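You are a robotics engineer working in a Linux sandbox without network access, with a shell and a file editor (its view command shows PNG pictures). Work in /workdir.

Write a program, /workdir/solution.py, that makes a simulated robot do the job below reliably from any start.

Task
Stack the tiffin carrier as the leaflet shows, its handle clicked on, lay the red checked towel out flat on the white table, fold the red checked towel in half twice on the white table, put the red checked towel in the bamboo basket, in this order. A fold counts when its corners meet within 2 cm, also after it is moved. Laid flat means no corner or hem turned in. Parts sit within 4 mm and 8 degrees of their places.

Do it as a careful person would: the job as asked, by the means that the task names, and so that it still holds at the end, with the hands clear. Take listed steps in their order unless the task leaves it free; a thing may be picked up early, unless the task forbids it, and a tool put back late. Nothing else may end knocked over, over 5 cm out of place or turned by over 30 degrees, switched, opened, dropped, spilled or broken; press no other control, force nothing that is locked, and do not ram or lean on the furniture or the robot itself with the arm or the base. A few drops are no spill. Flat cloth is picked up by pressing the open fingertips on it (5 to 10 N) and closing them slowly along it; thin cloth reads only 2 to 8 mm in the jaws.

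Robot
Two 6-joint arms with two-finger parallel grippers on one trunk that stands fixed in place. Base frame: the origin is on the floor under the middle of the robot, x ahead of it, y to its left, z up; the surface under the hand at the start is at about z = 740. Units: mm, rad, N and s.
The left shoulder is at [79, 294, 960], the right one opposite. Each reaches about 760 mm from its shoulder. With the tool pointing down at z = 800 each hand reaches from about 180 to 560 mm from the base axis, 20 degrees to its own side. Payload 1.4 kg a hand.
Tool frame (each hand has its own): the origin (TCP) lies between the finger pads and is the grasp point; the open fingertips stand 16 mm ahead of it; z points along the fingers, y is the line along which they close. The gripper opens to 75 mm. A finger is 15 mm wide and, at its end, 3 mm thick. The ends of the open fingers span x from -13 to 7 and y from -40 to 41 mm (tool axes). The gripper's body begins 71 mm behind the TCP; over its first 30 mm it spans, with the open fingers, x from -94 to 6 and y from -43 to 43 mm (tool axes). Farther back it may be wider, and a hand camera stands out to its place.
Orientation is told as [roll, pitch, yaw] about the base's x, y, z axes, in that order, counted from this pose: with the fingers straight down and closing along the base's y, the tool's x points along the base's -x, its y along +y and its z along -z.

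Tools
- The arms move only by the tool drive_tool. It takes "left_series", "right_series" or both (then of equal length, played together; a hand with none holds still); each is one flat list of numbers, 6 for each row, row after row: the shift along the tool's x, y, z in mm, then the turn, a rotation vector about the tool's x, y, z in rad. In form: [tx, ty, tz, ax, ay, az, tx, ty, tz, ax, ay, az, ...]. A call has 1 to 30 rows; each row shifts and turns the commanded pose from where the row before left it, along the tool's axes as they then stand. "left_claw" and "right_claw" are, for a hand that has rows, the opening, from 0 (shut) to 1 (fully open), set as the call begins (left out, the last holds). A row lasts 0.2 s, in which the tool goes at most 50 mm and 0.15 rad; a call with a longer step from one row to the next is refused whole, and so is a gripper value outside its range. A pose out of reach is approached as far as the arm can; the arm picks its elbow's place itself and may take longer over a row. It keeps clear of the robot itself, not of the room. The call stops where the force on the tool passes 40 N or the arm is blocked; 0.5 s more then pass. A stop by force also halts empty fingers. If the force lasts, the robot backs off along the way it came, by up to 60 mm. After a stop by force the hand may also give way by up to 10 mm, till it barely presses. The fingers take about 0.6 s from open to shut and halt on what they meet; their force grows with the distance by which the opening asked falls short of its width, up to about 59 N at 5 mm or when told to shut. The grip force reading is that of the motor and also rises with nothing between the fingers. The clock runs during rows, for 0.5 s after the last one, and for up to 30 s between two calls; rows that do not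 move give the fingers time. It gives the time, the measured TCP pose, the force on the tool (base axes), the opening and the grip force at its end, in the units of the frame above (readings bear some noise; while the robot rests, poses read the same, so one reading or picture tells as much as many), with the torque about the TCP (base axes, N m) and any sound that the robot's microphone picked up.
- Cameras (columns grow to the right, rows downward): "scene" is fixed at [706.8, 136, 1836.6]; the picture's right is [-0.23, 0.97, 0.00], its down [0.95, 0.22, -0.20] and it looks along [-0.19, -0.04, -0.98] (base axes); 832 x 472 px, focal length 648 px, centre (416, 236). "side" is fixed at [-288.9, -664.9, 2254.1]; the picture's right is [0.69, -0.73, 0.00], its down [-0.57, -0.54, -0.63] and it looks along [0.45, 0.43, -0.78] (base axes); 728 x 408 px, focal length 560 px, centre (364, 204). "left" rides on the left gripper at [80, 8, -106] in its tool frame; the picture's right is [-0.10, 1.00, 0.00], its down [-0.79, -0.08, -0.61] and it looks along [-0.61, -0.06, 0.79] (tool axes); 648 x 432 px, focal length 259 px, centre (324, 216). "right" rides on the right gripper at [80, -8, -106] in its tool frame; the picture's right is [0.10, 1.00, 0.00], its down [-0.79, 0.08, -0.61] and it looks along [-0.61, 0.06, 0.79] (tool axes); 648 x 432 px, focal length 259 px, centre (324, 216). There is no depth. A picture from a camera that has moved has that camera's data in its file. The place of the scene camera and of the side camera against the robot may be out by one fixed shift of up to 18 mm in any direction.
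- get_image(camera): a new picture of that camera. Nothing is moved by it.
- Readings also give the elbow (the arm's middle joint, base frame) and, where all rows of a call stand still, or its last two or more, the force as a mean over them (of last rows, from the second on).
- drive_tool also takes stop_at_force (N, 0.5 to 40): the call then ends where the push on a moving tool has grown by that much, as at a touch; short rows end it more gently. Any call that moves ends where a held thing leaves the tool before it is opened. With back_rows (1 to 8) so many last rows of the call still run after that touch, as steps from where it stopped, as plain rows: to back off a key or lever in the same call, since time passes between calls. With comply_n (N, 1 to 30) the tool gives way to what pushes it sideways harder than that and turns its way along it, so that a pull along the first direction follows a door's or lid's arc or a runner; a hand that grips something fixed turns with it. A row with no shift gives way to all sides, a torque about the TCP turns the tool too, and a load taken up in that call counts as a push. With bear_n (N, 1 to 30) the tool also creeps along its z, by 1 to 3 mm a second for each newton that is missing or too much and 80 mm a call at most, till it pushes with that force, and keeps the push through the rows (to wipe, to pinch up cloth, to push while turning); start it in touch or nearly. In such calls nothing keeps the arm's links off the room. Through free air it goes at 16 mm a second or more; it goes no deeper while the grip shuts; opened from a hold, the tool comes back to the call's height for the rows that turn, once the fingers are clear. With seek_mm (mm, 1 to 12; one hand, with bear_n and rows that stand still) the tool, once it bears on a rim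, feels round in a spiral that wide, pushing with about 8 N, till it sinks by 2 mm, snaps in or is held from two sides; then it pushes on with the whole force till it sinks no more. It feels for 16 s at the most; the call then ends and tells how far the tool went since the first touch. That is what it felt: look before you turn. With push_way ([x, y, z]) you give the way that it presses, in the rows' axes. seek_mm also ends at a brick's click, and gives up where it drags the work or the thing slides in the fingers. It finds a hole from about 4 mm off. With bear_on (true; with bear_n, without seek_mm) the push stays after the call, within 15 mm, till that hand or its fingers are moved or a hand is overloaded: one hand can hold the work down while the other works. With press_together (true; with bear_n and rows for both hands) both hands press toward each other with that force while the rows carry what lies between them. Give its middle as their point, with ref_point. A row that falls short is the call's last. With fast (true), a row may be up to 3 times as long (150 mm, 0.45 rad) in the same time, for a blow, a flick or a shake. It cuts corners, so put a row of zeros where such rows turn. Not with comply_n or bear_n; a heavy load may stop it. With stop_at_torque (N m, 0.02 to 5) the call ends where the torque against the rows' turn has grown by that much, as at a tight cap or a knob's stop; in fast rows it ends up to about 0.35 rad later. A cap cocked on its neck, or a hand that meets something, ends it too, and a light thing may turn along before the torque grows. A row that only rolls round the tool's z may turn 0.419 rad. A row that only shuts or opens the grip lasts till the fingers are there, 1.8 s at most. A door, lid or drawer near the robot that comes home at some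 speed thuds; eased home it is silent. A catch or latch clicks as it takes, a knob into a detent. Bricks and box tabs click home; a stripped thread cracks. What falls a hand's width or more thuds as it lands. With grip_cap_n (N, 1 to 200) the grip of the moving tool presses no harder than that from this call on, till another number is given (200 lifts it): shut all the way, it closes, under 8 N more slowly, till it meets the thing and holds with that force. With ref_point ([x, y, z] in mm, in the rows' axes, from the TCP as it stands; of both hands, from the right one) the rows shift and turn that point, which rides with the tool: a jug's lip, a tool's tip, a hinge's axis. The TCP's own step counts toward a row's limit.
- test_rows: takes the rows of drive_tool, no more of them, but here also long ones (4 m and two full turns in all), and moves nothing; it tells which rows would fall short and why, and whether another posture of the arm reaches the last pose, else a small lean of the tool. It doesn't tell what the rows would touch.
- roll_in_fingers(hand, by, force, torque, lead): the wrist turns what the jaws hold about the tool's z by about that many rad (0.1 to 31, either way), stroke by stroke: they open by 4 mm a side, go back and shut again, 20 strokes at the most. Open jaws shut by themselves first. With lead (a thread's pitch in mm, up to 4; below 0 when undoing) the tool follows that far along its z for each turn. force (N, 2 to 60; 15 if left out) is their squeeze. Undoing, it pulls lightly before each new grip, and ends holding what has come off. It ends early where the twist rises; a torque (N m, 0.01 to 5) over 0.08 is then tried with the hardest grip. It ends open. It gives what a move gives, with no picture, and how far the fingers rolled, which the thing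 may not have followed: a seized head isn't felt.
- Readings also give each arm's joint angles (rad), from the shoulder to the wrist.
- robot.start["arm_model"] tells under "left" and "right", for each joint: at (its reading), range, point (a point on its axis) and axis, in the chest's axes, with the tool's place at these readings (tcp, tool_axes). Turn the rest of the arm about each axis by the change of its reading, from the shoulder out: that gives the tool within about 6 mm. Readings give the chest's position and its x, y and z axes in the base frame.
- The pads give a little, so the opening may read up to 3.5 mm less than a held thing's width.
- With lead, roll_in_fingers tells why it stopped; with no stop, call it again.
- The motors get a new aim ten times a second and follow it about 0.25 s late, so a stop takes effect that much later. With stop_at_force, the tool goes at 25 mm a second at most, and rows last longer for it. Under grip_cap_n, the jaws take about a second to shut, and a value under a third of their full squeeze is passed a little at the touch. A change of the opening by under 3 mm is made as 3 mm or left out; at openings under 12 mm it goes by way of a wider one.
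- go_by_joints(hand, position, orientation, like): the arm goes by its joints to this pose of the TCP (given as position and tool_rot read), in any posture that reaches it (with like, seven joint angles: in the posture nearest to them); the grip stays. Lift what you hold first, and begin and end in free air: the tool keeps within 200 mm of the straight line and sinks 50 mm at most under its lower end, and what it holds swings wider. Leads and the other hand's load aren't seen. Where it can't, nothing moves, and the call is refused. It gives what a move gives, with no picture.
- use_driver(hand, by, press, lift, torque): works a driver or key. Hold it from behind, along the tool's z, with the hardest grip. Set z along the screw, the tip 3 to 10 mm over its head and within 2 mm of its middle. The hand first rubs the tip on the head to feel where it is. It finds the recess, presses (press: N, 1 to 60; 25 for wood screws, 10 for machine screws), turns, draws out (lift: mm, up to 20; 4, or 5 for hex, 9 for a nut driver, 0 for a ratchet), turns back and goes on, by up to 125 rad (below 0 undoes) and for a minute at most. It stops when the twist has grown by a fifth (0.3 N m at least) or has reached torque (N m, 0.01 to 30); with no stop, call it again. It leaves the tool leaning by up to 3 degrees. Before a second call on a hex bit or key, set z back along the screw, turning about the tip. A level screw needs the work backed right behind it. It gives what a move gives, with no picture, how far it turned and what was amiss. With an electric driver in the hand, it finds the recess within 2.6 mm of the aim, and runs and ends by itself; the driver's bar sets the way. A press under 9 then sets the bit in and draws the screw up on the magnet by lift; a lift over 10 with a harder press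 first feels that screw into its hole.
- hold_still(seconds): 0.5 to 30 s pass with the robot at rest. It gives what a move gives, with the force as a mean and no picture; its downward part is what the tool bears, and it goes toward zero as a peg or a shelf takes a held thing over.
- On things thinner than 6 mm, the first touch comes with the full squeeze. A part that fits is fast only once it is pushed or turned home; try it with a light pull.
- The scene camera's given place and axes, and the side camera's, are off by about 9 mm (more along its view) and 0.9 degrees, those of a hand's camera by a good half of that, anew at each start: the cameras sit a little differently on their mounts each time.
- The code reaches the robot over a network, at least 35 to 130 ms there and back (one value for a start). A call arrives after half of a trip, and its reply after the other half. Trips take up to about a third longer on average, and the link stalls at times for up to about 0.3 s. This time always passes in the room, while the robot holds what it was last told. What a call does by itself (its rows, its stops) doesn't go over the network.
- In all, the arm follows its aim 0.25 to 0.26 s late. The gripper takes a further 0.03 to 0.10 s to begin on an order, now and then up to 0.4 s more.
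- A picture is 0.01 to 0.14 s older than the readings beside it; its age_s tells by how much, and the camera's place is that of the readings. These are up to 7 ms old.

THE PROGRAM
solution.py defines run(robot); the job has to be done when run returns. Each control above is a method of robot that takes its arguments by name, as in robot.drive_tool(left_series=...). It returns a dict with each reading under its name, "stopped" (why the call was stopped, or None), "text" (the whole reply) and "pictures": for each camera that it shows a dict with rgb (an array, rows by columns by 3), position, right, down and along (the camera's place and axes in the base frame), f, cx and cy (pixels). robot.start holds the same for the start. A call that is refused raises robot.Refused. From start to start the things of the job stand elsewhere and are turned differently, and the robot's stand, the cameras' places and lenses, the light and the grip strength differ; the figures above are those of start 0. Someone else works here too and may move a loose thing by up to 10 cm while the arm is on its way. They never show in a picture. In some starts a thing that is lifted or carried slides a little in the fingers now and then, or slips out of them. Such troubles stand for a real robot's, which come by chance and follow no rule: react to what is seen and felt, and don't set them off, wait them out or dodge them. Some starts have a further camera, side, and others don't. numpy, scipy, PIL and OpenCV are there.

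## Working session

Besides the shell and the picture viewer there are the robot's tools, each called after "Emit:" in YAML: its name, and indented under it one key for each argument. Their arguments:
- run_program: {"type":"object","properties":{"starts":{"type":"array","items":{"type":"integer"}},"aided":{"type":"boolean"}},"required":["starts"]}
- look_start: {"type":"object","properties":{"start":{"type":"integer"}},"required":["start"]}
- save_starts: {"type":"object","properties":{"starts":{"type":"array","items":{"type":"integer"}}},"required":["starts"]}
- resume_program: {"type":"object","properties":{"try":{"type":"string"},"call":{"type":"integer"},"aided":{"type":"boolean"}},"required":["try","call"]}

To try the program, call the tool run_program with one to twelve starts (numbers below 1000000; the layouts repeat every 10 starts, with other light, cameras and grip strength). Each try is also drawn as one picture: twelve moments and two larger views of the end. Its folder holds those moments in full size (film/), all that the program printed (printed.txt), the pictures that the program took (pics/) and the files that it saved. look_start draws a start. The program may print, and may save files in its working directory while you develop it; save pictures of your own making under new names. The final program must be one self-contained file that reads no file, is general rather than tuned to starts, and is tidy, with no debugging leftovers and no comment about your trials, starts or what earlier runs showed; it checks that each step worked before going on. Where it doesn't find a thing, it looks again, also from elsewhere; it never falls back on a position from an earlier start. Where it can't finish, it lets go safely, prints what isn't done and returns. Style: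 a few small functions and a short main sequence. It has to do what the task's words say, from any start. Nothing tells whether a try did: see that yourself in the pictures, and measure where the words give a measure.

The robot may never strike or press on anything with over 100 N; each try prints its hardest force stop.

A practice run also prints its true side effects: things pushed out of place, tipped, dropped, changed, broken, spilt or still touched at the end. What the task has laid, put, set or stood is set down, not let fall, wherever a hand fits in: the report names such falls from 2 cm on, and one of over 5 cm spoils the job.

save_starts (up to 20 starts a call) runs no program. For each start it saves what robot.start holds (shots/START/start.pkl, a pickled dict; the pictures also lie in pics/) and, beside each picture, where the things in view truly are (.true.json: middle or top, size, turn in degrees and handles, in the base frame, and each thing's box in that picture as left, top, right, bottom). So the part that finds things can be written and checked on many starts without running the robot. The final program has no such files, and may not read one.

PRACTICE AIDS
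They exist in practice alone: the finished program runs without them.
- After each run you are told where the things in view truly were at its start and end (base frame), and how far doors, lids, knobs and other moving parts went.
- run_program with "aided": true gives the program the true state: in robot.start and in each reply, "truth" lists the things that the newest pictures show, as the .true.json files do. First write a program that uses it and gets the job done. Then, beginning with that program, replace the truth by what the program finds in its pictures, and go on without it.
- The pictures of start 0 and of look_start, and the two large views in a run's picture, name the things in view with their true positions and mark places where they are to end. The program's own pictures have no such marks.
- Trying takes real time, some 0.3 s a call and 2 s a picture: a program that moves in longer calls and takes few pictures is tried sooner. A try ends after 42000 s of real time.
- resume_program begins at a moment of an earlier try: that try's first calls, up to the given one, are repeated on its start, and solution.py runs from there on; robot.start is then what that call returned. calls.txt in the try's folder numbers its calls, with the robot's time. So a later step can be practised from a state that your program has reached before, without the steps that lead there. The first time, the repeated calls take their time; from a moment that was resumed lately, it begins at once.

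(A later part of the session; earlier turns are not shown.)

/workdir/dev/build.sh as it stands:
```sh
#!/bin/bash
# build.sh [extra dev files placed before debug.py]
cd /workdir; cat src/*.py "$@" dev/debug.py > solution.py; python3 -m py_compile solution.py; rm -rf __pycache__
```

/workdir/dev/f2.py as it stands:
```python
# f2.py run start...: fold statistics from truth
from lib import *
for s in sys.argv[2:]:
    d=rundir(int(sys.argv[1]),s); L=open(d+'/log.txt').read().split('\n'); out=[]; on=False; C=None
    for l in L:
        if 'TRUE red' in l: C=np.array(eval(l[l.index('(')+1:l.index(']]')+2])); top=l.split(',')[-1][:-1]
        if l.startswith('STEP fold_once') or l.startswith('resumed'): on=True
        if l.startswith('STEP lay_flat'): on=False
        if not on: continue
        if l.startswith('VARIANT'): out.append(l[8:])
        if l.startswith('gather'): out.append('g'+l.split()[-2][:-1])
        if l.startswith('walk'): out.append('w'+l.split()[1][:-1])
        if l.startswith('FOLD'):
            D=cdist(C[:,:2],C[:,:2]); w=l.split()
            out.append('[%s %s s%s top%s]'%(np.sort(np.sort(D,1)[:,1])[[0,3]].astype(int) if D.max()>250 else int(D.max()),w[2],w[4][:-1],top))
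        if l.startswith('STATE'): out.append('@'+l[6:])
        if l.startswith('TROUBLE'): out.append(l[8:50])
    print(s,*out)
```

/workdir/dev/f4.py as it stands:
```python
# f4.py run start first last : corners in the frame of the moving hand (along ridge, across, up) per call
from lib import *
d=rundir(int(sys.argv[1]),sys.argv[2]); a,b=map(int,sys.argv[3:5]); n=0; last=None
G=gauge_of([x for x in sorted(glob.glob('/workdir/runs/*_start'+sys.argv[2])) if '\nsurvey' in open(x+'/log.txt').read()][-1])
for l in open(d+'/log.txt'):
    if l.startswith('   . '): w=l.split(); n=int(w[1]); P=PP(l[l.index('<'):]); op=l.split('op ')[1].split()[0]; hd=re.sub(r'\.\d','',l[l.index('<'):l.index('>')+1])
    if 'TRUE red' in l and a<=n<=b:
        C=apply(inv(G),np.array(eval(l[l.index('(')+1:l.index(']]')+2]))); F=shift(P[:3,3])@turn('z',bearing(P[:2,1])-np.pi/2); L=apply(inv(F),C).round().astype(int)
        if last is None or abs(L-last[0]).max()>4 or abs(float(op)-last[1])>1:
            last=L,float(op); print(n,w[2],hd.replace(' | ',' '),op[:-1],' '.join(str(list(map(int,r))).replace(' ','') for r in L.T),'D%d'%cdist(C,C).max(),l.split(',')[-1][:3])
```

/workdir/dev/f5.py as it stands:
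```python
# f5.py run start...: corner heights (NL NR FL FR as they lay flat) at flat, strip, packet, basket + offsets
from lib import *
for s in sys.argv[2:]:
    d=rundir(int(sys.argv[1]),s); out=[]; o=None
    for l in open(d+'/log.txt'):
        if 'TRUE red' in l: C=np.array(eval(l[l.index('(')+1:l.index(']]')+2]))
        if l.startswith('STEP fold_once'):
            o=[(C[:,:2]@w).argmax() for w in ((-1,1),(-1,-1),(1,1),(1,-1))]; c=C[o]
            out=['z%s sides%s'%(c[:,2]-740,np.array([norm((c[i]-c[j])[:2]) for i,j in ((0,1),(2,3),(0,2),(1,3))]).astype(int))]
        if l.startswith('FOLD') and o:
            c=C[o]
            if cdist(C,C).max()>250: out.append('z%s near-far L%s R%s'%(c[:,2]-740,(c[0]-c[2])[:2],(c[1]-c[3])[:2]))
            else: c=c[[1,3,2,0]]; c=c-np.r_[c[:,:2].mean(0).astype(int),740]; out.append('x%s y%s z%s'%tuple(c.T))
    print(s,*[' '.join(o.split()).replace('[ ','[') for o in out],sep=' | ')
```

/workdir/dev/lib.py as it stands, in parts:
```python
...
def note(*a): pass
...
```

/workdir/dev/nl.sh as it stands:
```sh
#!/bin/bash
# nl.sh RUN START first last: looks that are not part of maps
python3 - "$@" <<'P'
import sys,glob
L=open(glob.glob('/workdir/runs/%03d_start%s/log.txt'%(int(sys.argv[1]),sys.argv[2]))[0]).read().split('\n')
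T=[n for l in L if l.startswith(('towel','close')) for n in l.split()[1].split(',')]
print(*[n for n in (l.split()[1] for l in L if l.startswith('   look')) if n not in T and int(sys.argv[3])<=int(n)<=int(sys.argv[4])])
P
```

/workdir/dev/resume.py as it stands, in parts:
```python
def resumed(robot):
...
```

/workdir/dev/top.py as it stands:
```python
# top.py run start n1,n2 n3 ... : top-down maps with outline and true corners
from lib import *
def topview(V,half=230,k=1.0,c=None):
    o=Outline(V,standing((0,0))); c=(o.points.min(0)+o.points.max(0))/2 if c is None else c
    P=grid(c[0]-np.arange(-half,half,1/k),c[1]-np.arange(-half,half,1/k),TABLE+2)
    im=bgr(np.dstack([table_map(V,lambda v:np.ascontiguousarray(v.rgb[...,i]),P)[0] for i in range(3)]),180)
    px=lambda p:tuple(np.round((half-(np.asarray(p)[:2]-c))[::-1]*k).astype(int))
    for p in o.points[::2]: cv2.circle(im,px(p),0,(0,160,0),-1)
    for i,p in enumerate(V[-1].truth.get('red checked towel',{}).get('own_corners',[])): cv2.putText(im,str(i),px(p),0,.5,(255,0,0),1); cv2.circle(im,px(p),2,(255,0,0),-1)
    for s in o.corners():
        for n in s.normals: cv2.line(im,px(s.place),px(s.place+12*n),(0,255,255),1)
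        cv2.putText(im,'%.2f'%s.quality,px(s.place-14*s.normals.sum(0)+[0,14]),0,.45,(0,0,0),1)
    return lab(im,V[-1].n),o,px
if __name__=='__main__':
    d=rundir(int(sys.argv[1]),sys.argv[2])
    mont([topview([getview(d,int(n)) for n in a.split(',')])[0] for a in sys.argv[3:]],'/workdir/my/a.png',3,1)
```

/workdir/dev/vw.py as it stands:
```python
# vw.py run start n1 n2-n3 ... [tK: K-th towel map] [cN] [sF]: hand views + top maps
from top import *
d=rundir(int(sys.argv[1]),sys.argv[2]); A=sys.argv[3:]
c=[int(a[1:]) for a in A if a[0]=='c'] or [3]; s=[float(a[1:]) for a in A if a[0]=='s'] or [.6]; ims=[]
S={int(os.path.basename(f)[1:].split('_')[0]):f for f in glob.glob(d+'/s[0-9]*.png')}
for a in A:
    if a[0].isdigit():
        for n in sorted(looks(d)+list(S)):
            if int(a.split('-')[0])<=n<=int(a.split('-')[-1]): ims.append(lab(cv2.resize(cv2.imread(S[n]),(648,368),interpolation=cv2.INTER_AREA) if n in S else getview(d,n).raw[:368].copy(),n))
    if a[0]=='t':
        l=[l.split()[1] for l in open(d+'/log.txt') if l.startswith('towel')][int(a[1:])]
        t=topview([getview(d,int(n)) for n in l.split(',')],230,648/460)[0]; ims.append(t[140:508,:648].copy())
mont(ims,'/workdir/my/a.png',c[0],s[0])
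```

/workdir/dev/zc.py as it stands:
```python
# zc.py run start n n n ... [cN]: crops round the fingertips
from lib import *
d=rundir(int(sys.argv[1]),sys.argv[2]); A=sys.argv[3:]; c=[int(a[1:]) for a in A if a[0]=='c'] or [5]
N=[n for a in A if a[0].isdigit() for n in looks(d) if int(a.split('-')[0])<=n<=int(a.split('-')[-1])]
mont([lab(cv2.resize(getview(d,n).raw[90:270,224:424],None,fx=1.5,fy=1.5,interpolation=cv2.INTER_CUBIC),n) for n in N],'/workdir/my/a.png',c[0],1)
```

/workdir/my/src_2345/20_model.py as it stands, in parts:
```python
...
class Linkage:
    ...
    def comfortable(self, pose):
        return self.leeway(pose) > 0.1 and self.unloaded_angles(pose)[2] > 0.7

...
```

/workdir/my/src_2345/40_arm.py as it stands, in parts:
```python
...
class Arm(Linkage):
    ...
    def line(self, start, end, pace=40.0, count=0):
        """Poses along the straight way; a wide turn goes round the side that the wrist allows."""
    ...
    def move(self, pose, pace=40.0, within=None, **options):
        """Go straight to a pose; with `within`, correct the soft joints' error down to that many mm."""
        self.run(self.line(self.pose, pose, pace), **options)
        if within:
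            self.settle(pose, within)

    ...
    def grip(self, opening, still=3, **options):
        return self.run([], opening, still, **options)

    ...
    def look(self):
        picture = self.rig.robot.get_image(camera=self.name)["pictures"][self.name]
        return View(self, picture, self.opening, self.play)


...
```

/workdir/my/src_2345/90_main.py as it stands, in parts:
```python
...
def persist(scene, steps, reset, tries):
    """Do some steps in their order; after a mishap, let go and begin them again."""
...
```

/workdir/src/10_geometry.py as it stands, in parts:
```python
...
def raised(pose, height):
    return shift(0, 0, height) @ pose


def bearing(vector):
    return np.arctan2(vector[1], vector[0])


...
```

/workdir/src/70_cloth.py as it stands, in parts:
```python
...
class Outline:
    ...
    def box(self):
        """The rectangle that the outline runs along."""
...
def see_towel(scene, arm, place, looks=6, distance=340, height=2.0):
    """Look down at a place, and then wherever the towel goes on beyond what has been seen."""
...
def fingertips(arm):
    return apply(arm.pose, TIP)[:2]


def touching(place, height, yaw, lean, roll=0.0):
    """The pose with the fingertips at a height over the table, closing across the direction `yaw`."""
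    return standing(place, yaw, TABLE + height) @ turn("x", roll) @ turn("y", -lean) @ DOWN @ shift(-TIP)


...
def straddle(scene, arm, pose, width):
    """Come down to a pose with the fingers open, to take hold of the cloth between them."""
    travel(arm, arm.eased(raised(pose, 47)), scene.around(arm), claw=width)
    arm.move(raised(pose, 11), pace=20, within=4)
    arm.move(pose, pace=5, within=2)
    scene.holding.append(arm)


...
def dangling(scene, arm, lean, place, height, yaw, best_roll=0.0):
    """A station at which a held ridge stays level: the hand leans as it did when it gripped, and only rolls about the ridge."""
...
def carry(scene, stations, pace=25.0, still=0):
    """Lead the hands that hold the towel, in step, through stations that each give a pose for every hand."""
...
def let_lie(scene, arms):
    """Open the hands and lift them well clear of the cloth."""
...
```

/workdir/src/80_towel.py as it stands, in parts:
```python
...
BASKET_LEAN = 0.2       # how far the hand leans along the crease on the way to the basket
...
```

View /workdir/my/a.png

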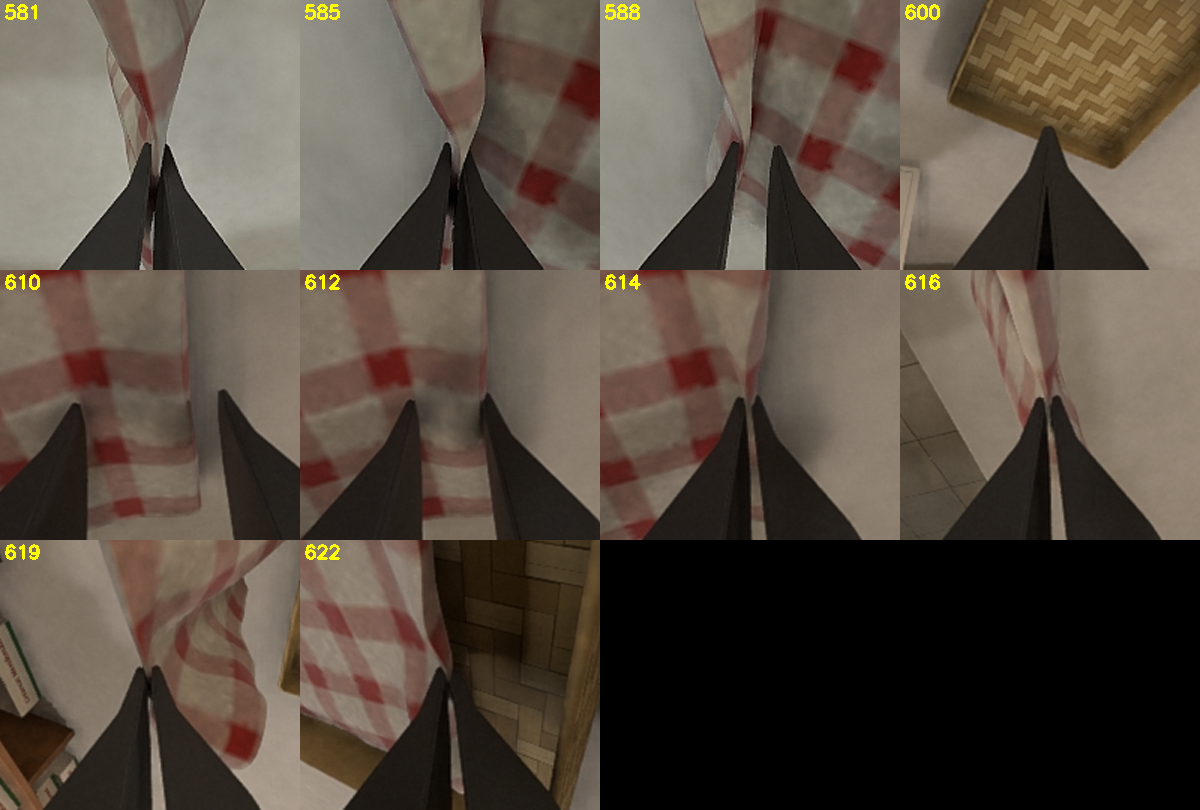

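```bash
cd /workdir/dev; python3 vw.py 51 65 598 614 616 619 622 628 c3 s0.75
```

```text
(no output)
```

View /workdir/my/a.png

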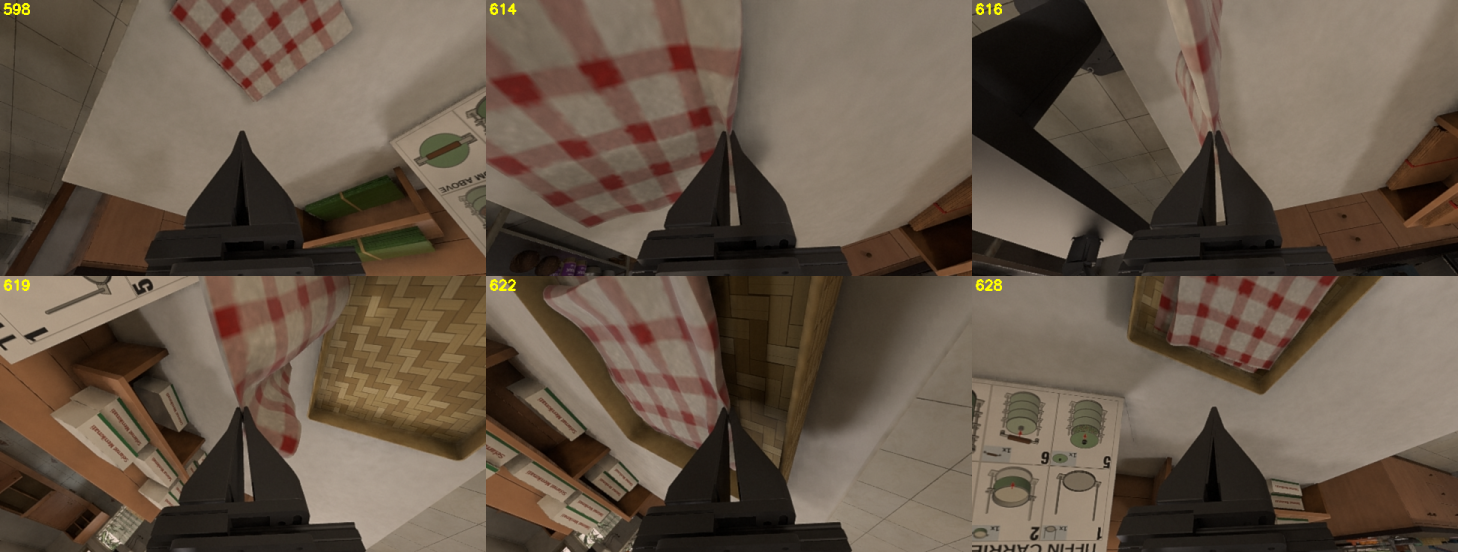

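```bash
cd /workdir/dev; ls -d ../runs/04[5-9]* ../runs/05*; for r in "47 65" "47 69" "49 65" "49 69"; do set -- $r; [ -d ../runs/0$1_start$2 ] && { echo == $r; n=$(grep -m1 -B400 '^took' ../runs/0$1_start$2/log.txt | grep '^STATE' | tail -1 | cut -d' ' -f2); python3 f4.py $1 $2 $((n-22)) 2000; }; done 2>&1 | cut -c1-120 | head -60
```

```text
../runs/045_start69
../runs/046_start65
../runs/047_start65
../runs/048_start69
../runs/049_start65
../runs/050_start65
../runs/051_start65
== 47 65
Traceback (most recent call last):
  File "/workdir/dev/f4.py", line 8, in <module>
    C=apply(inv(G),np.array(eval(l[l.index('(')+1:l.index(']]')+2]))); F=shift(P[:3,3])@turn('z',bearing(P[:2,1])-np.pi/
                                                                               ^
NameError: name 'P' is not defined. Did you mean: 'UP'?
== 49 65
593 r <457 26 769 y90 p-5 r-11> 3.2 [-89,-93,-84,-87] [128,112,122,127] [-19,-28,-26,-26] D18 785
594 r <474 28 755 y92 p-5 r-31> 3.0 [-85,-90,-81,-84] [137,121,130,136] [-5,-14,-12,-12] D19 771
603 r <471 24 747 y93 p-4 r-31> 13.2 [-79,-85,-76,-78] [136,120,129,135] [2,-7,-5,-5] D19 776
604 r <452 15 766 y93 p-3 r-30> 13.2 [-68,-74,-65,-68] [121,104,113,119] [-17,-26,-25,-24] D20 782
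606 r <450 14 765 y93 p-3 r-29> 20.2 [-67,-73,-64,-67] [120,103,112,118] [-16,-25,-24,-23] D20 783
607 r <450 13 873 y92 p-3 r-29> 20.2 [-66,-72,-63,-65] [116,102,111,116] [-124,-133,-131,-131] D17 761
628 l <495 18 749 y-94 p-11 r8> 24.3 [82,87,78,81] [-157,-142,-152,-157] [1,-8,-6,-6] D17 759
630 l <496 18 748 y-95 p-11 r9> 5.7 [80,87,78,80] [-157,-143,-152,-157] [2,-8,-6,-6] D18 763
632 l <427 22 957 y-94 p-10 r6> 2.7 [63,64,61,60] [-17,23,14,-4] [-159,-163,-168,-169] D40 967
632 l <427 22 957 y-94 p-10 r6> 2.7 [61,65,63,59] [-22,17,6,-9] [-159,-164,-168,-169] D39 967
634 l <437 578 965 y3 p-11 r8> 2.4 [68,61,58,56] [-29,7,-3,-18] [-162,-168,-173,-172] D37 971
635 l <585 517 960 y92 p-9 r-30> 2.7 [71,67,63,64] [-13,3,-9,-13] [-161,-170,-173,-171] D18 966
635 l <585 517 960 y92 p-9 r-30> 2.7 [77,71,67,68] [-21,-5,-14,-19] [-159,-169,-172,-169] D19 966
637 l <621 575 951 y95 p-8 r-42> 2.7 [68,62,61,62] [-21,-10,-22,-24] [-160,-172,-172,-169] D17 955
638 l <418 589 757 y87 p-11 r-2> 2.7 [83,85,75,76] [-151,-135,-151,-152] [-4,-12,-12,-10] D19 770
640 l <414 588 755 y87 p-11 r-1> 19.7 [84,86,76,77] [-154,-139,-154,-155] [0,-10,-9,-8] D18 765
641 l <410 586 856 y87 p-10 r-0> 19.7 [86,89,78,79] [-158,-143,-159,-160] [-102,-112,-111,-109] D19 764
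```

```bash
cd /workdir/dev; cat > x26.py <<'EOF'
def leave_lip(scene, arm, lean):
    p = fingertips(arm)
    arm.look()
    let_lie(scene, [arm])
    def at(ahead, h): return dangling(scene, arm, 0.35, p + [ahead, 0], h, np.pi / 2)[arm]
    arm.grip(0, 1)
    arm.move(at(40, 45), pace=20, within=3); arm.look()
    for h in (15, 11):
        note('STROKE', h)
        arm.move(at(0, 40), pace=20)
        arm.move(at(0, h), pace=12, within=2)
        arm.move(at(25, h), pace=8, within=2); arm.look()
        arm.move(at(50, h), pace=8, within=2); arm.look()
        arm.move(at(50, 45), pace=20); arm.look()
    arm.move(at(30, 110), pace=20)
def take_by_crease(scene, arm):
    packet = see_towel(scene, arm, scene.towel.middle, distance=400, height=8).box()
    place, yaw = packet.middle + (packet.sizes[0] / 2 - 20) * packet.axes[0], bearing(-packet.axes[1])
    poses = (touching(place, 10, yaw, lean, roll) for roll in (0.22, 0.15, 0.08) for lean in np.arange(BASKET_LEAN, 0.61, 0.05))
    pose = next(filter(arm.comfortable, poses), None)
    straddle(scene, arm, pose, 58)
    arm.look()
    arm.grip(30, 1); arm.look()
    arm.grip(14, 1); arm.look()
    arm.move(raised(pose, -7), pace=4, within=2); arm.look()
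    arm.grip(0, 1)
    note('took', arm.opening, arm.look().n)
    carry(scene, [dangling(scene, arm, BASKET_LEAN, place - back * packet.axes[0], height, yaw) for back, height in ((15, 70), (55, 135), (70, 225))], pace=15)
    arm.look()
def run(robot):
    scene = resumed(robot)
    persist(scene, [fold_again, put_in_basket], lambda scene: None, tries=1)
EOF
./build.sh dev/resume.py dev/x26.py
```

```text
(no output)
```

Emit:
resume_program:
  try: "042_start65"
  call: 554
  aided: true

```text
start 65: the program ran to its end; ended at 899 s after 102 calls; force stops 0; side effects: none; picture: runs/052_start65/film.png
truly, at the start (base frame, mm): tiffin frame middle [416.0, 352.0, 831.0], turned -90.0 degrees; rice tier middle [466.0, 29.0, 766.0], turned 1.0 degrees; rendang tier middle [439.0, 195.0, 766.0], turned 175.0 degrees; green bean tier middle [569.0, 353.0, 766.0], turned -97.0 degrees; tiffin lid middle [642.0, 22.0, 753.0], turned 119.0 degrees; tiffin handle middle [580.0, 185.0, 749.0], turned -99.0 degrees; red checked towel middle [466.0, -245.0, 760.0], its own corners [[522.0, -164.0, 751.0], [500.0, -269.0, 741.0], [382.0, -347.0, 741.0], [472.0, -179.0, 741.0]], 20% lying open; white table top [737.0, 340.0, 740.0], turned -90.0 degrees; towel basket top [479.0, 593.0, 744.0], turned -92.0 degrees
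truly, at the end (base frame, mm): tiffin frame middle [416.0, 351.0, 831.0], turned -90.0 degrees; rice tier middle [415.0, 350.0, 770.0], turned 90.0 degrees; rendang tier middle [415.0, 350.0, 816.0], turned -89.0 degrees; green bean tier middle [415.0, 350.0, 862.0], turned -89.0 degrees; tiffin lid middle [417.0, 352.0, 895.0], turned 114.0 degrees; tiffin handle middle [416.0, 351.0, 923.0], turned 91.0 degrees; red checked towel middle [411.0, 23.0, 744.0], its own corners [[339.0, -63.0, 750.0], [345.0, -64.0, 741.0], [339.0, -62.0, 742.0], [336.0, -62.0, 743.0]], 26% lying open; white table top [737.0, 340.0, 740.0], turned -90.0 degrees; towel basket top [479.0, 593.0, 744.0], turned -92.0 degrees; bamboo basket middle [479.0, 593.0, 757.0], turned -92.0 degrees
^^^^^^^^^^^^^^^^^^^^^^^^^^^^^^^^^^^^^^^^^^^^^^^^^^^^^^^^^^^^^^^^
  File "solution.py", line 1572, in carry
    raise Trouble("the towel has slipped out")
<run_path>.Trouble: the towel has slipped out
```

```bash
cd /workdir/dev; python3 f2.py 52 65; python3 zc.py 52 65 $(./nl.sh 52 65 581 722) c5; sed -i 's/max()>4 or/max()>T or/; s/^d=rundir/T=float(os.environ.get("T",4)); d=rundir/; s/^from lib import \*/from lib import *\nimport os/' f4.py; python3 f4.py 52 65 580 724
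```

```text
65 g3.0 w3.5 w3.5 w3.5 [10 [166.5,162.8] s18.7 top755] @622 the towel has slipped out (put_in_basket t
580 r <420 -40 759 y-0 p-20 r-0> 3.5 [-37,-42,-39,-37] [145,-150,-148,145] [-15,-14,-19,-19] D295 795
582 r <419 -38 930 y-0 p-6 r0> 3.5 [-72,-66,-67,-68] [-4,-40,-29,-12] [-154,-151,-158,-159] D36 948
584 r <245 15 926 y88 p-5 r0> 3.2 [-63,-48,-52,-55] [-2,-47,-33,-15] [-151,-148,-157,-157] D47 947
585 r <452 26 759 y91 p-6 r-3> 3.5 [-94,-94,-92,-92] [143,134,140,144] [-10,-18,-17,-16] D12 779
587 r <454 26 758 y91 p-7 r-3> 20.5 [-95,-95,-93,-93] [145,136,142,146] [-9,-17,-16,-15] D12 773
588 r <456 23 857 y91 p-7 r-5> 20.5 [-91,-91,-89,-89] [145,138,144,148] [-108,-117,-116,-115] D11 757
597 r <476 27 754 y90 p-20 r-0> 0.0 [-97,-97,-95,-95] [164,157,163,167] [-5,-14,-13,-12] D11 755
599 r <500 26 755 y91 p-20 r-3> 0.0 [-97,-97,-95,-95] [188,181,187,191] [-5,-14,-13,-12] D11 756
607 r <476 27 749 y90 p-19 r0> 0.0 [-97,-97,-95,-95] [164,157,163,167] [0,-8,-8,-6] D11 754
610 r <500 25 751 y90 p-20 r-3> 0.0 [-97,-97,-95,-95] [187,180,186,190] [-2,-11,-10,-9] D11 755
640 l <452 22 745 y-88 p-11 r13> 14.3 [81,82,80,79] [-147,-140,-146,-150] [5,-4,-3,-2] D11 754
648 l <451 23 742 y-87 p-11 r12> 0.0 [80,81,79,79] [-139,-133,-139,-142] [7,-2,-1,0] D10 753
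650 l <380 21 956 y-85 p-10 r-1> 0.0 [84,86,83,83] [-68,-62,-68,-71] [-206,-215,-214,-213] D10 754
```

View /workdir/my/a.png

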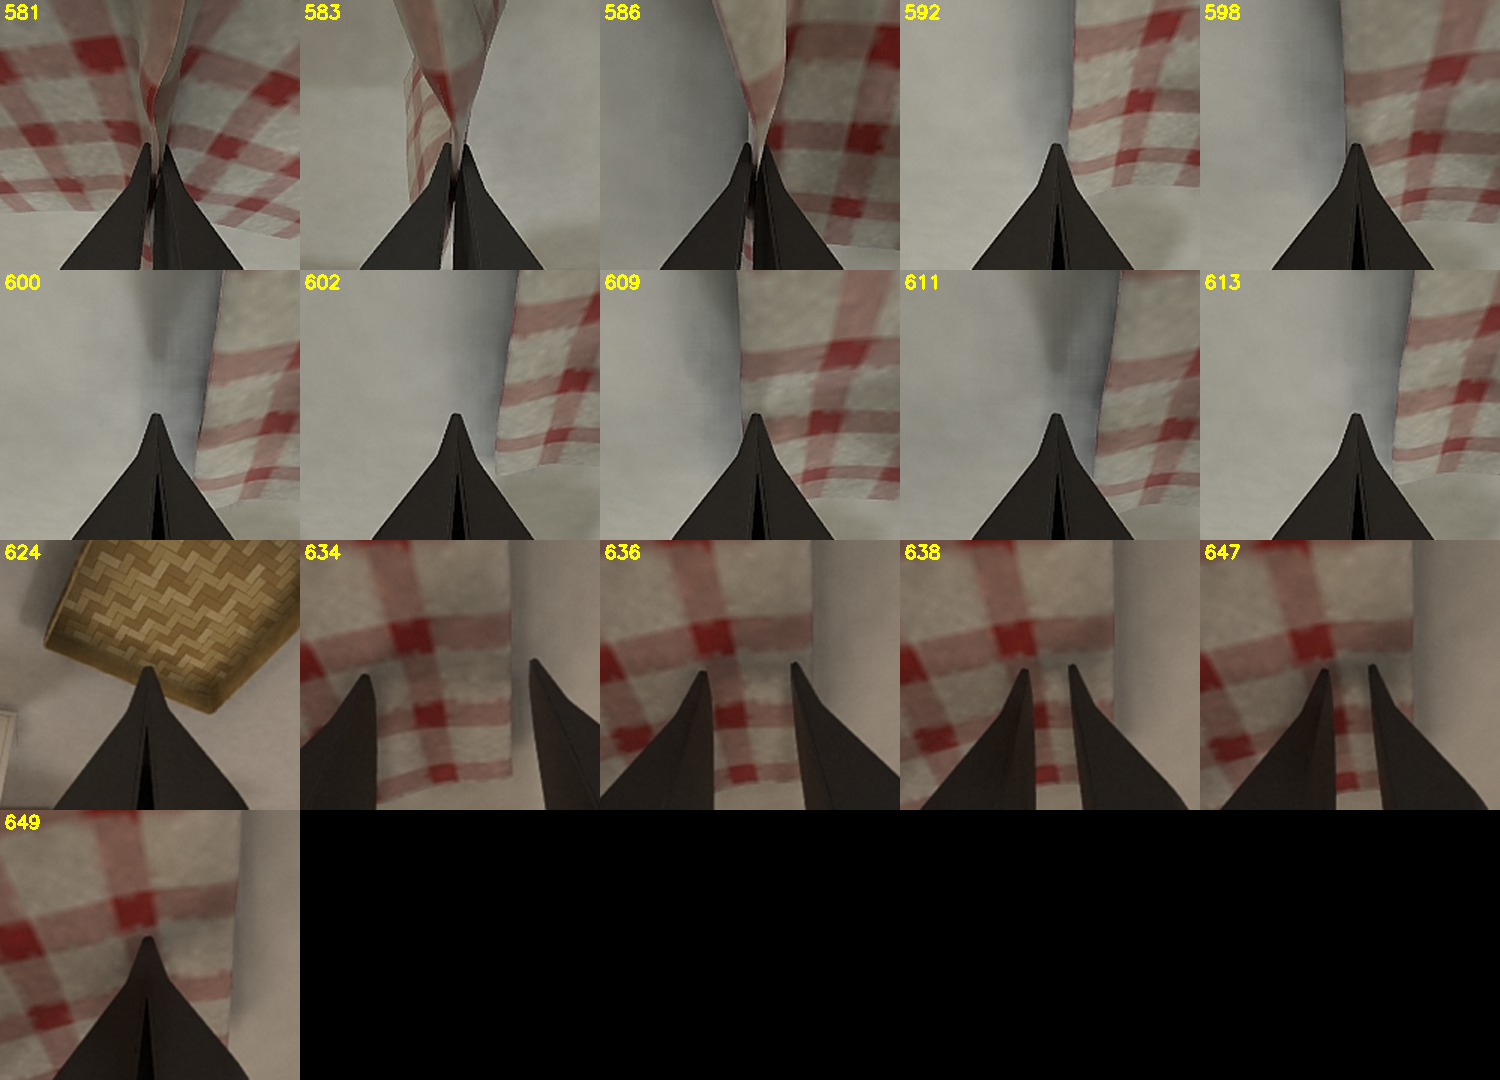

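```bash
cd /workdir/dev; python3 f5.py 42 61 62 63 64 65 66 67 68 69 70 71 76 | cut -c1-260; python3 f2.py 42 61 62 63 64 65 66 67 68 69 70 71 76 | cut -c1-220
```

```text
61 | z[1 1 1 5] sides[335 337 334 337] | z[3 2 1 1] near-far L[-4 -1] R[-2 3] | x[6 -4 -4 3] y[-1 2 2 -4] z[1 3 5 7] | x[43 -77 -48 83] y[50 -22 -12 -14] z[5 10 5 5]
62 | z[11 1 1 6] sides[335 337 331 336] | z[11 4 3 1] near-far L[-3 -3] R[0 1] | x[5 -4 -3 4] y[1 2 -1 -4] z[1 2 5 17] | x[-10 -3 2 13] y[6 4 1 -9] z[17 13 6 5]
63 | z[6 5 1 1] sides[330 336 337 324] | z[9 12 3 7] near-far L[-7 -2] R[-2 2] | x[7 0 -4 -3] y[0 -2 0 -1] z[1 2 10 14]
64 | z[14 4 2 1] sides[325 330 327 336] | z[16 7 1 2] near-far L[10 -12] R[-5 -1] | x[24 -14 -20 13] y[-24 93 -31 -41] z[1 -75 -102 6]
65 | z[3 4 2 1] sides[334 335 335 332] | z[4 6 1 1] near-far L[-6 2] R[-3 1] | x[13 3 -7 -7] y[-9 1 4 4] z[1 3 1 8] | x[-12 3 1 9] y[12 0 1 -10] z[21 13 11 5]
66 | z[1 1 9 1] sides[337 333 336 337] | z[3 2 1 1] near-far L[-5 0] R[-1 1]
67 | z[13 1 1 3] sides[335 333 332 336] | z[15 1 1 1] near-far L[3 -2] R[-5 2] | x[10 -3 -6 2] y[-2 5 -1 -2] z[1 2 4 18] | x[5 2 1 -6] y[1 7 5 -11] z[8 6 5 5]
68 | z[9 1 5 4] sides[336 330 333 337] | z[10 2 1 1] near-far L[-4 0] R[-2 2] | x[6 -1 -3 -2] y[-1 1 -2 0] z[1 2 4 14] | x[-10 -1 1 11] y[6 3 2 -10] z[8 6 5 5]
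69 | z[13 1 1 1] sides[327 336 324 337] | z[15 3 1 1] near-far L[0 -16] R[-2 -4] | x[21 12 -23 -8] y[-2 -1 -2 4] z[1 2 1 16] | x[5 0 -4 1] y[-13 -11 19 8] z[12 12 10 5]
70 | z[5 1 1 1] sides[338 330 337 336] | z[6 2 1 1] near-far L[-14 -4] R[-2 -2] | x[31 -9 -12 -8] y[-13 -1 11 0] z[1 1 3 8] | x[73 -107 -66 100] y[42 -30 -43 32] z[6 11 15 5]
71 | z[1 17 1 1] sides[329 334 332 333] | z[2 17 1 1] near-far L[-5 3] R[4 7] | x[7 3 -5 -4] y[0 -1 1 -1] z[1 3 3 4] | x[1 10 4 -15] y[8 4 2 -12] z[21 6 5 5]
76
61 g2.2 g2.2 [[3 4] [170.3,338.4] s5.6 top753] @737 C g3.1 w3.2 w3.4 [10 [175.8,167.8] s3.5 top758] @772 g2.0 [160 [171.4,177.2] s53.3 top815] @800 the towel's corners do not meet (put_in_ba
62 g2.4 g2.4 [[1 4] [170.0,332.7] s6.5 top756] @703 g4.0 w3.2 [10 [175.4,168.7] s4.7 top762] @735 g3.2 [27 [169.3,170.0] s5.6 top763] @761
63 g2.3 g2.3 [[2 7] [167.6,341.6] s6.6 top755] @833 C w2.9 g2.3 w3.4 w3.4 [11 [174.0,164.8] s9.2 top774] @875 the folded towel is out of reach (put_in_b
64 g2.3 g2.3 [[ 5 15] [168.6,334.2] s3.8 top756] @655 g3.4 w9.6 [136 [205.9,129.8] s37.0 top778] @682 the towel's corners do not meet (fold_agai
65 g2.2 g2.4 [[3 6] [165.0,332.8] s7.4 top754] @554 C g5.4 w3.5 w3.5 [23 [169.1,164.4] s18.5 top761] @592 g3.5 [30 [166.8,172.9] s6.6 top770] @627
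66 g2.3 g2.0 [[1 5] [169.9,337.7] s6.1 top753] @651 w2.3 g4.7 w3.9 a hand has not got to its place (fold_agai
67 g2.2 g2.7 [[3 5] [170.0,332.7] s5.4 top755] @509 C w2.2 g2.7 w3.5 w3.5 [16 [175.4,166.4] s5.2 top758] @548 g3.6 [19 [169.3,164.5] s8.2 top778] @581
68 g2.2 g2.2 [[2 4] [170.8,335.7] s5.4 top755] @777 g3.1 w3.4 [9 [170.8,166.5] s3.4 top757] @809 g3.7 [26 [166.9,167.9] s9.3 top774] @844
69 g3.0 g2.2 [[ 4 16] [173.2,334.7] s7.5 top757] @578 C g3.0 w3.0 w3.5 [44 [192.8,168.5] s5.5 top759] @613 g3.2 [33 [168.1,177.6] s6.5 top763] @646
70 g2.5 g2.2 [[ 2 14] [168.5,332.6] s4.9 top759] @536 g4.8 w3.5 [49 [183.2,165.5] s23.7 top764] @565 g8.0 [216 [196.2,164.3] s56.5 top820] @597 the towel's corners do not meet (put_in_ba
71 g2.8 g2.4 [[5 8] [168.0,335.0] s6.8 top757] @868 C g4.8 w3.4 w3.8 [12 [175.1,167.1] s4.6 top758] @905 g3.6 [29 [159.4,172.4] s9.0 top770] @937
76
```

```bash
cd /workdir/dev; cat > x26.py <<'EOF'
def leave_lip(scene, arm, lean):
    arm.look()
    let_lie(scene, [arm])
def take_by_crease(scene, arm):
    packet = see_towel(scene, arm, scene.towel.middle, distance=400, height=8).box()
    edge, yaw = packet.middle + packet.sizes[0] / 2 * packet.axes[0], bearing(-packet.axes[1])
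    roll, lean = next((roll, lean) for roll in (0.22, 0.15, 0.08) for lean in np.arange(BASKET_LEAN, 0.61, 0.05) if arm.comfortable(touching(edge - 14 * packet.axes[0], 5, yaw, lean, roll)))
    note('roll', roll, lean)
    def at(u, h, w=50): return touching(edge + (u - w / 2 * np.cos(roll)) * packet.axes[0], h + w / 2 * np.sin(roll), yaw, lean, roll)
    straddle(scene, arm, at(9, 2), 50)
    arm.look()
    arm.move(at(9, -3), pace=4); arm.look()
    for u, h in ((-4, 0), (-15, 12), (-27, 24), (-42, 32), (-44, 22), (-44, 12)):
        arm.move(at(u, h), pace=4); arm.look()
    arm.run(arm.line(arm.pose, at(-40, 12, 20), 6), 20); arm.look()
    arm.grip(0, 1)
    note('took', arm.opening, arm.look().n)
    place = fingertips(arm)
    carry(scene, [dangling(scene, arm, BASKET_LEAN, place - back * packet.axes[0], height, yaw) for back, height in ((15, 70), (45, 135), (55, 225))], pace=15)
    arm.look()
def run(robot):
    scene = resumed(robot)
    persist(scene, [fold_again, put_in_basket], lambda scene: None, tries=1)
EOF
./build.sh dev/resume.py dev/x26.py
```

```text
(no output)
```

Emit:
resume_program:
  try: "042_start65"
  call: 554
  aided: true

```text
start 65: the program ran to its end; ended at 881 s after 76 calls; force stops 0; side effects: none; picture: runs/053_start65/film.png
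truly, at the start (base frame, mm): tiffin frame middle [416.0, 352.0, 831.0], turned -90.0 degrees; rice tier middle [466.0, 29.0, 766.0], turned 1.0 degrees; rendang tier middle [439.0, 195.0, 766.0], turned 175.0 degrees; green bean tier middle [569.0, 353.0, 766.0], turned -97.0 degrees; tiffin lid middle [642.0, 22.0, 753.0], turned 119.0 degrees; tiffin handle middle [580.0, 185.0, 749.0], turned -99.0 degrees; red checked towel middle [466.0, -245.0, 760.0], its own corners [[522.0, -164.0, 751.0], [500.0, -269.0, 741.0], [382.0, -347.0, 741.0], [472.0, -179.0, 741.0]], 20% lying open; white table top [737.0, 340.0, 740.0], turned -90.0 degrees; towel basket top [479.0, 593.0, 744.0], turned -92.0 degrees
truly, at the end (base frame, mm): tiffin frame middle [416.0, 351.0, 831.0], turned -90.0 degrees; rice tier middle [415.0, 350.0, 770.0], turned 90.0 degrees; rendang tier middle [415.0, 350.0, 816.0], turned -89.0 degrees; green bean tier middle [415.0, 350.0, 862.0], turned -89.0 degrees; tiffin lid middle [417.0, 352.0, 895.0], turned 114.0 degrees; tiffin handle middle [416.0, 351.0, 923.0], turned 91.0 degrees; red checked towel middle [387.0, 25.0, 744.0], its own corners [[305.0, -54.0, 748.0], [320.0, -59.0, 741.0], [313.0, -55.0, 741.0], [305.0, -55.0, 741.0]], 27% lying open; white table top [737.0, 340.0, 740.0], turned -90.0 degrees; towel basket top [479.0, 593.0, 744.0], turned -92.0 degrees; bamboo basket middle [479.0, 593.0, 757.0], turned -92.0 degrees
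^^^^^^^^^^^^^^^^^^^^^^^^^^^^^^^^^^^^^^^^^^^^^^^^^^^^^^^^^^^^^^^^
  File "solution.py", line 1572, in carry
    raise Trouble("the towel has slipped out")
<run_path>.Trouble: the towel has slipped out
```

```bash
cd /workdir/dev; python3 f2.py 53 65; python3 zc.py 53 65 $(./nl.sh 53 65 583 722) c5; T=2 python3 f4.py 53 65 580 724
```

```text
65 g4.1 w3.5 w3.5 w3.5 [17 [168.5,165.4] s18.2 top761] @596 the towel has slipped out (put_in_basket t
580 r <421 -39 759 y-0 p-20 r0> 3.5 [-33,-43,-40,-34] [153,-152,-152,153] [-16,-14,-18,-19] D305 796
582 r <419 -39 930 y-0 p-6 r0> 3.5 [-58,-56,-56,-57] [22,-33,-20,8] [-157,-155,-163,-161] D55 950
582 r <419 -39 930 y-0 p-6 r0> 3.5 [-59,-49,-52,-59] [20,-43,-29,8] [-157,-155,-162,-161] D63 950
584 r <243 15 925 y88 p-5 r0> 3.5 [-41,-41,-42,-44] [25,-42,-25,9] [-157,-152,-160,-160] D67 949
585 r <453 25 761 y91 p-6 r-3> 3.5 [-79,-85,-80,-80] [150,133,140,149] [-14,-20,-20,-20] D19 783
587 r <454 22 755 y91 p-6 r-3> 19.7 [-75,-82,-77,-76] [152,135,143,151] [-9,-15,-15,-15] D19 780
588 r <457 20 858 y91 p-7 r-5> 19.7 [-73,-79,-74,-74] [153,137,145,153] [-111,-118,-118,-117] D18 761
607 l <464 16 748 y-96 p-11 r12> 50.0 [83,88,83,84] [-154,-137,-146,-154] [-1,-8,-8,-7] D18 759
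611 l <462 14 749 y-97 p-11 r15> 50.0 [80,85,81,81] [-152,-136,-143,-152] [-1,-8,-8,-7] D18 758
613 l <441 17 749 y-97 p-10 r13> 50.0 [87,91,87,88] [-147,-130,-138,-146] [-1,-8,-8,-8] D18 758
615 l <418 21 761 y-96 p-10 r10> 50.0 [91,95,91,92] [-127,-111,-118,-126] [-13,-20,-20,-20] D18 767
617 l <411 19 777 y-96 p-11 r12> 50.0 [87,91,88,88] [-119,-103,-111,-119] [-29,-36,-36,-36] D17 759
```

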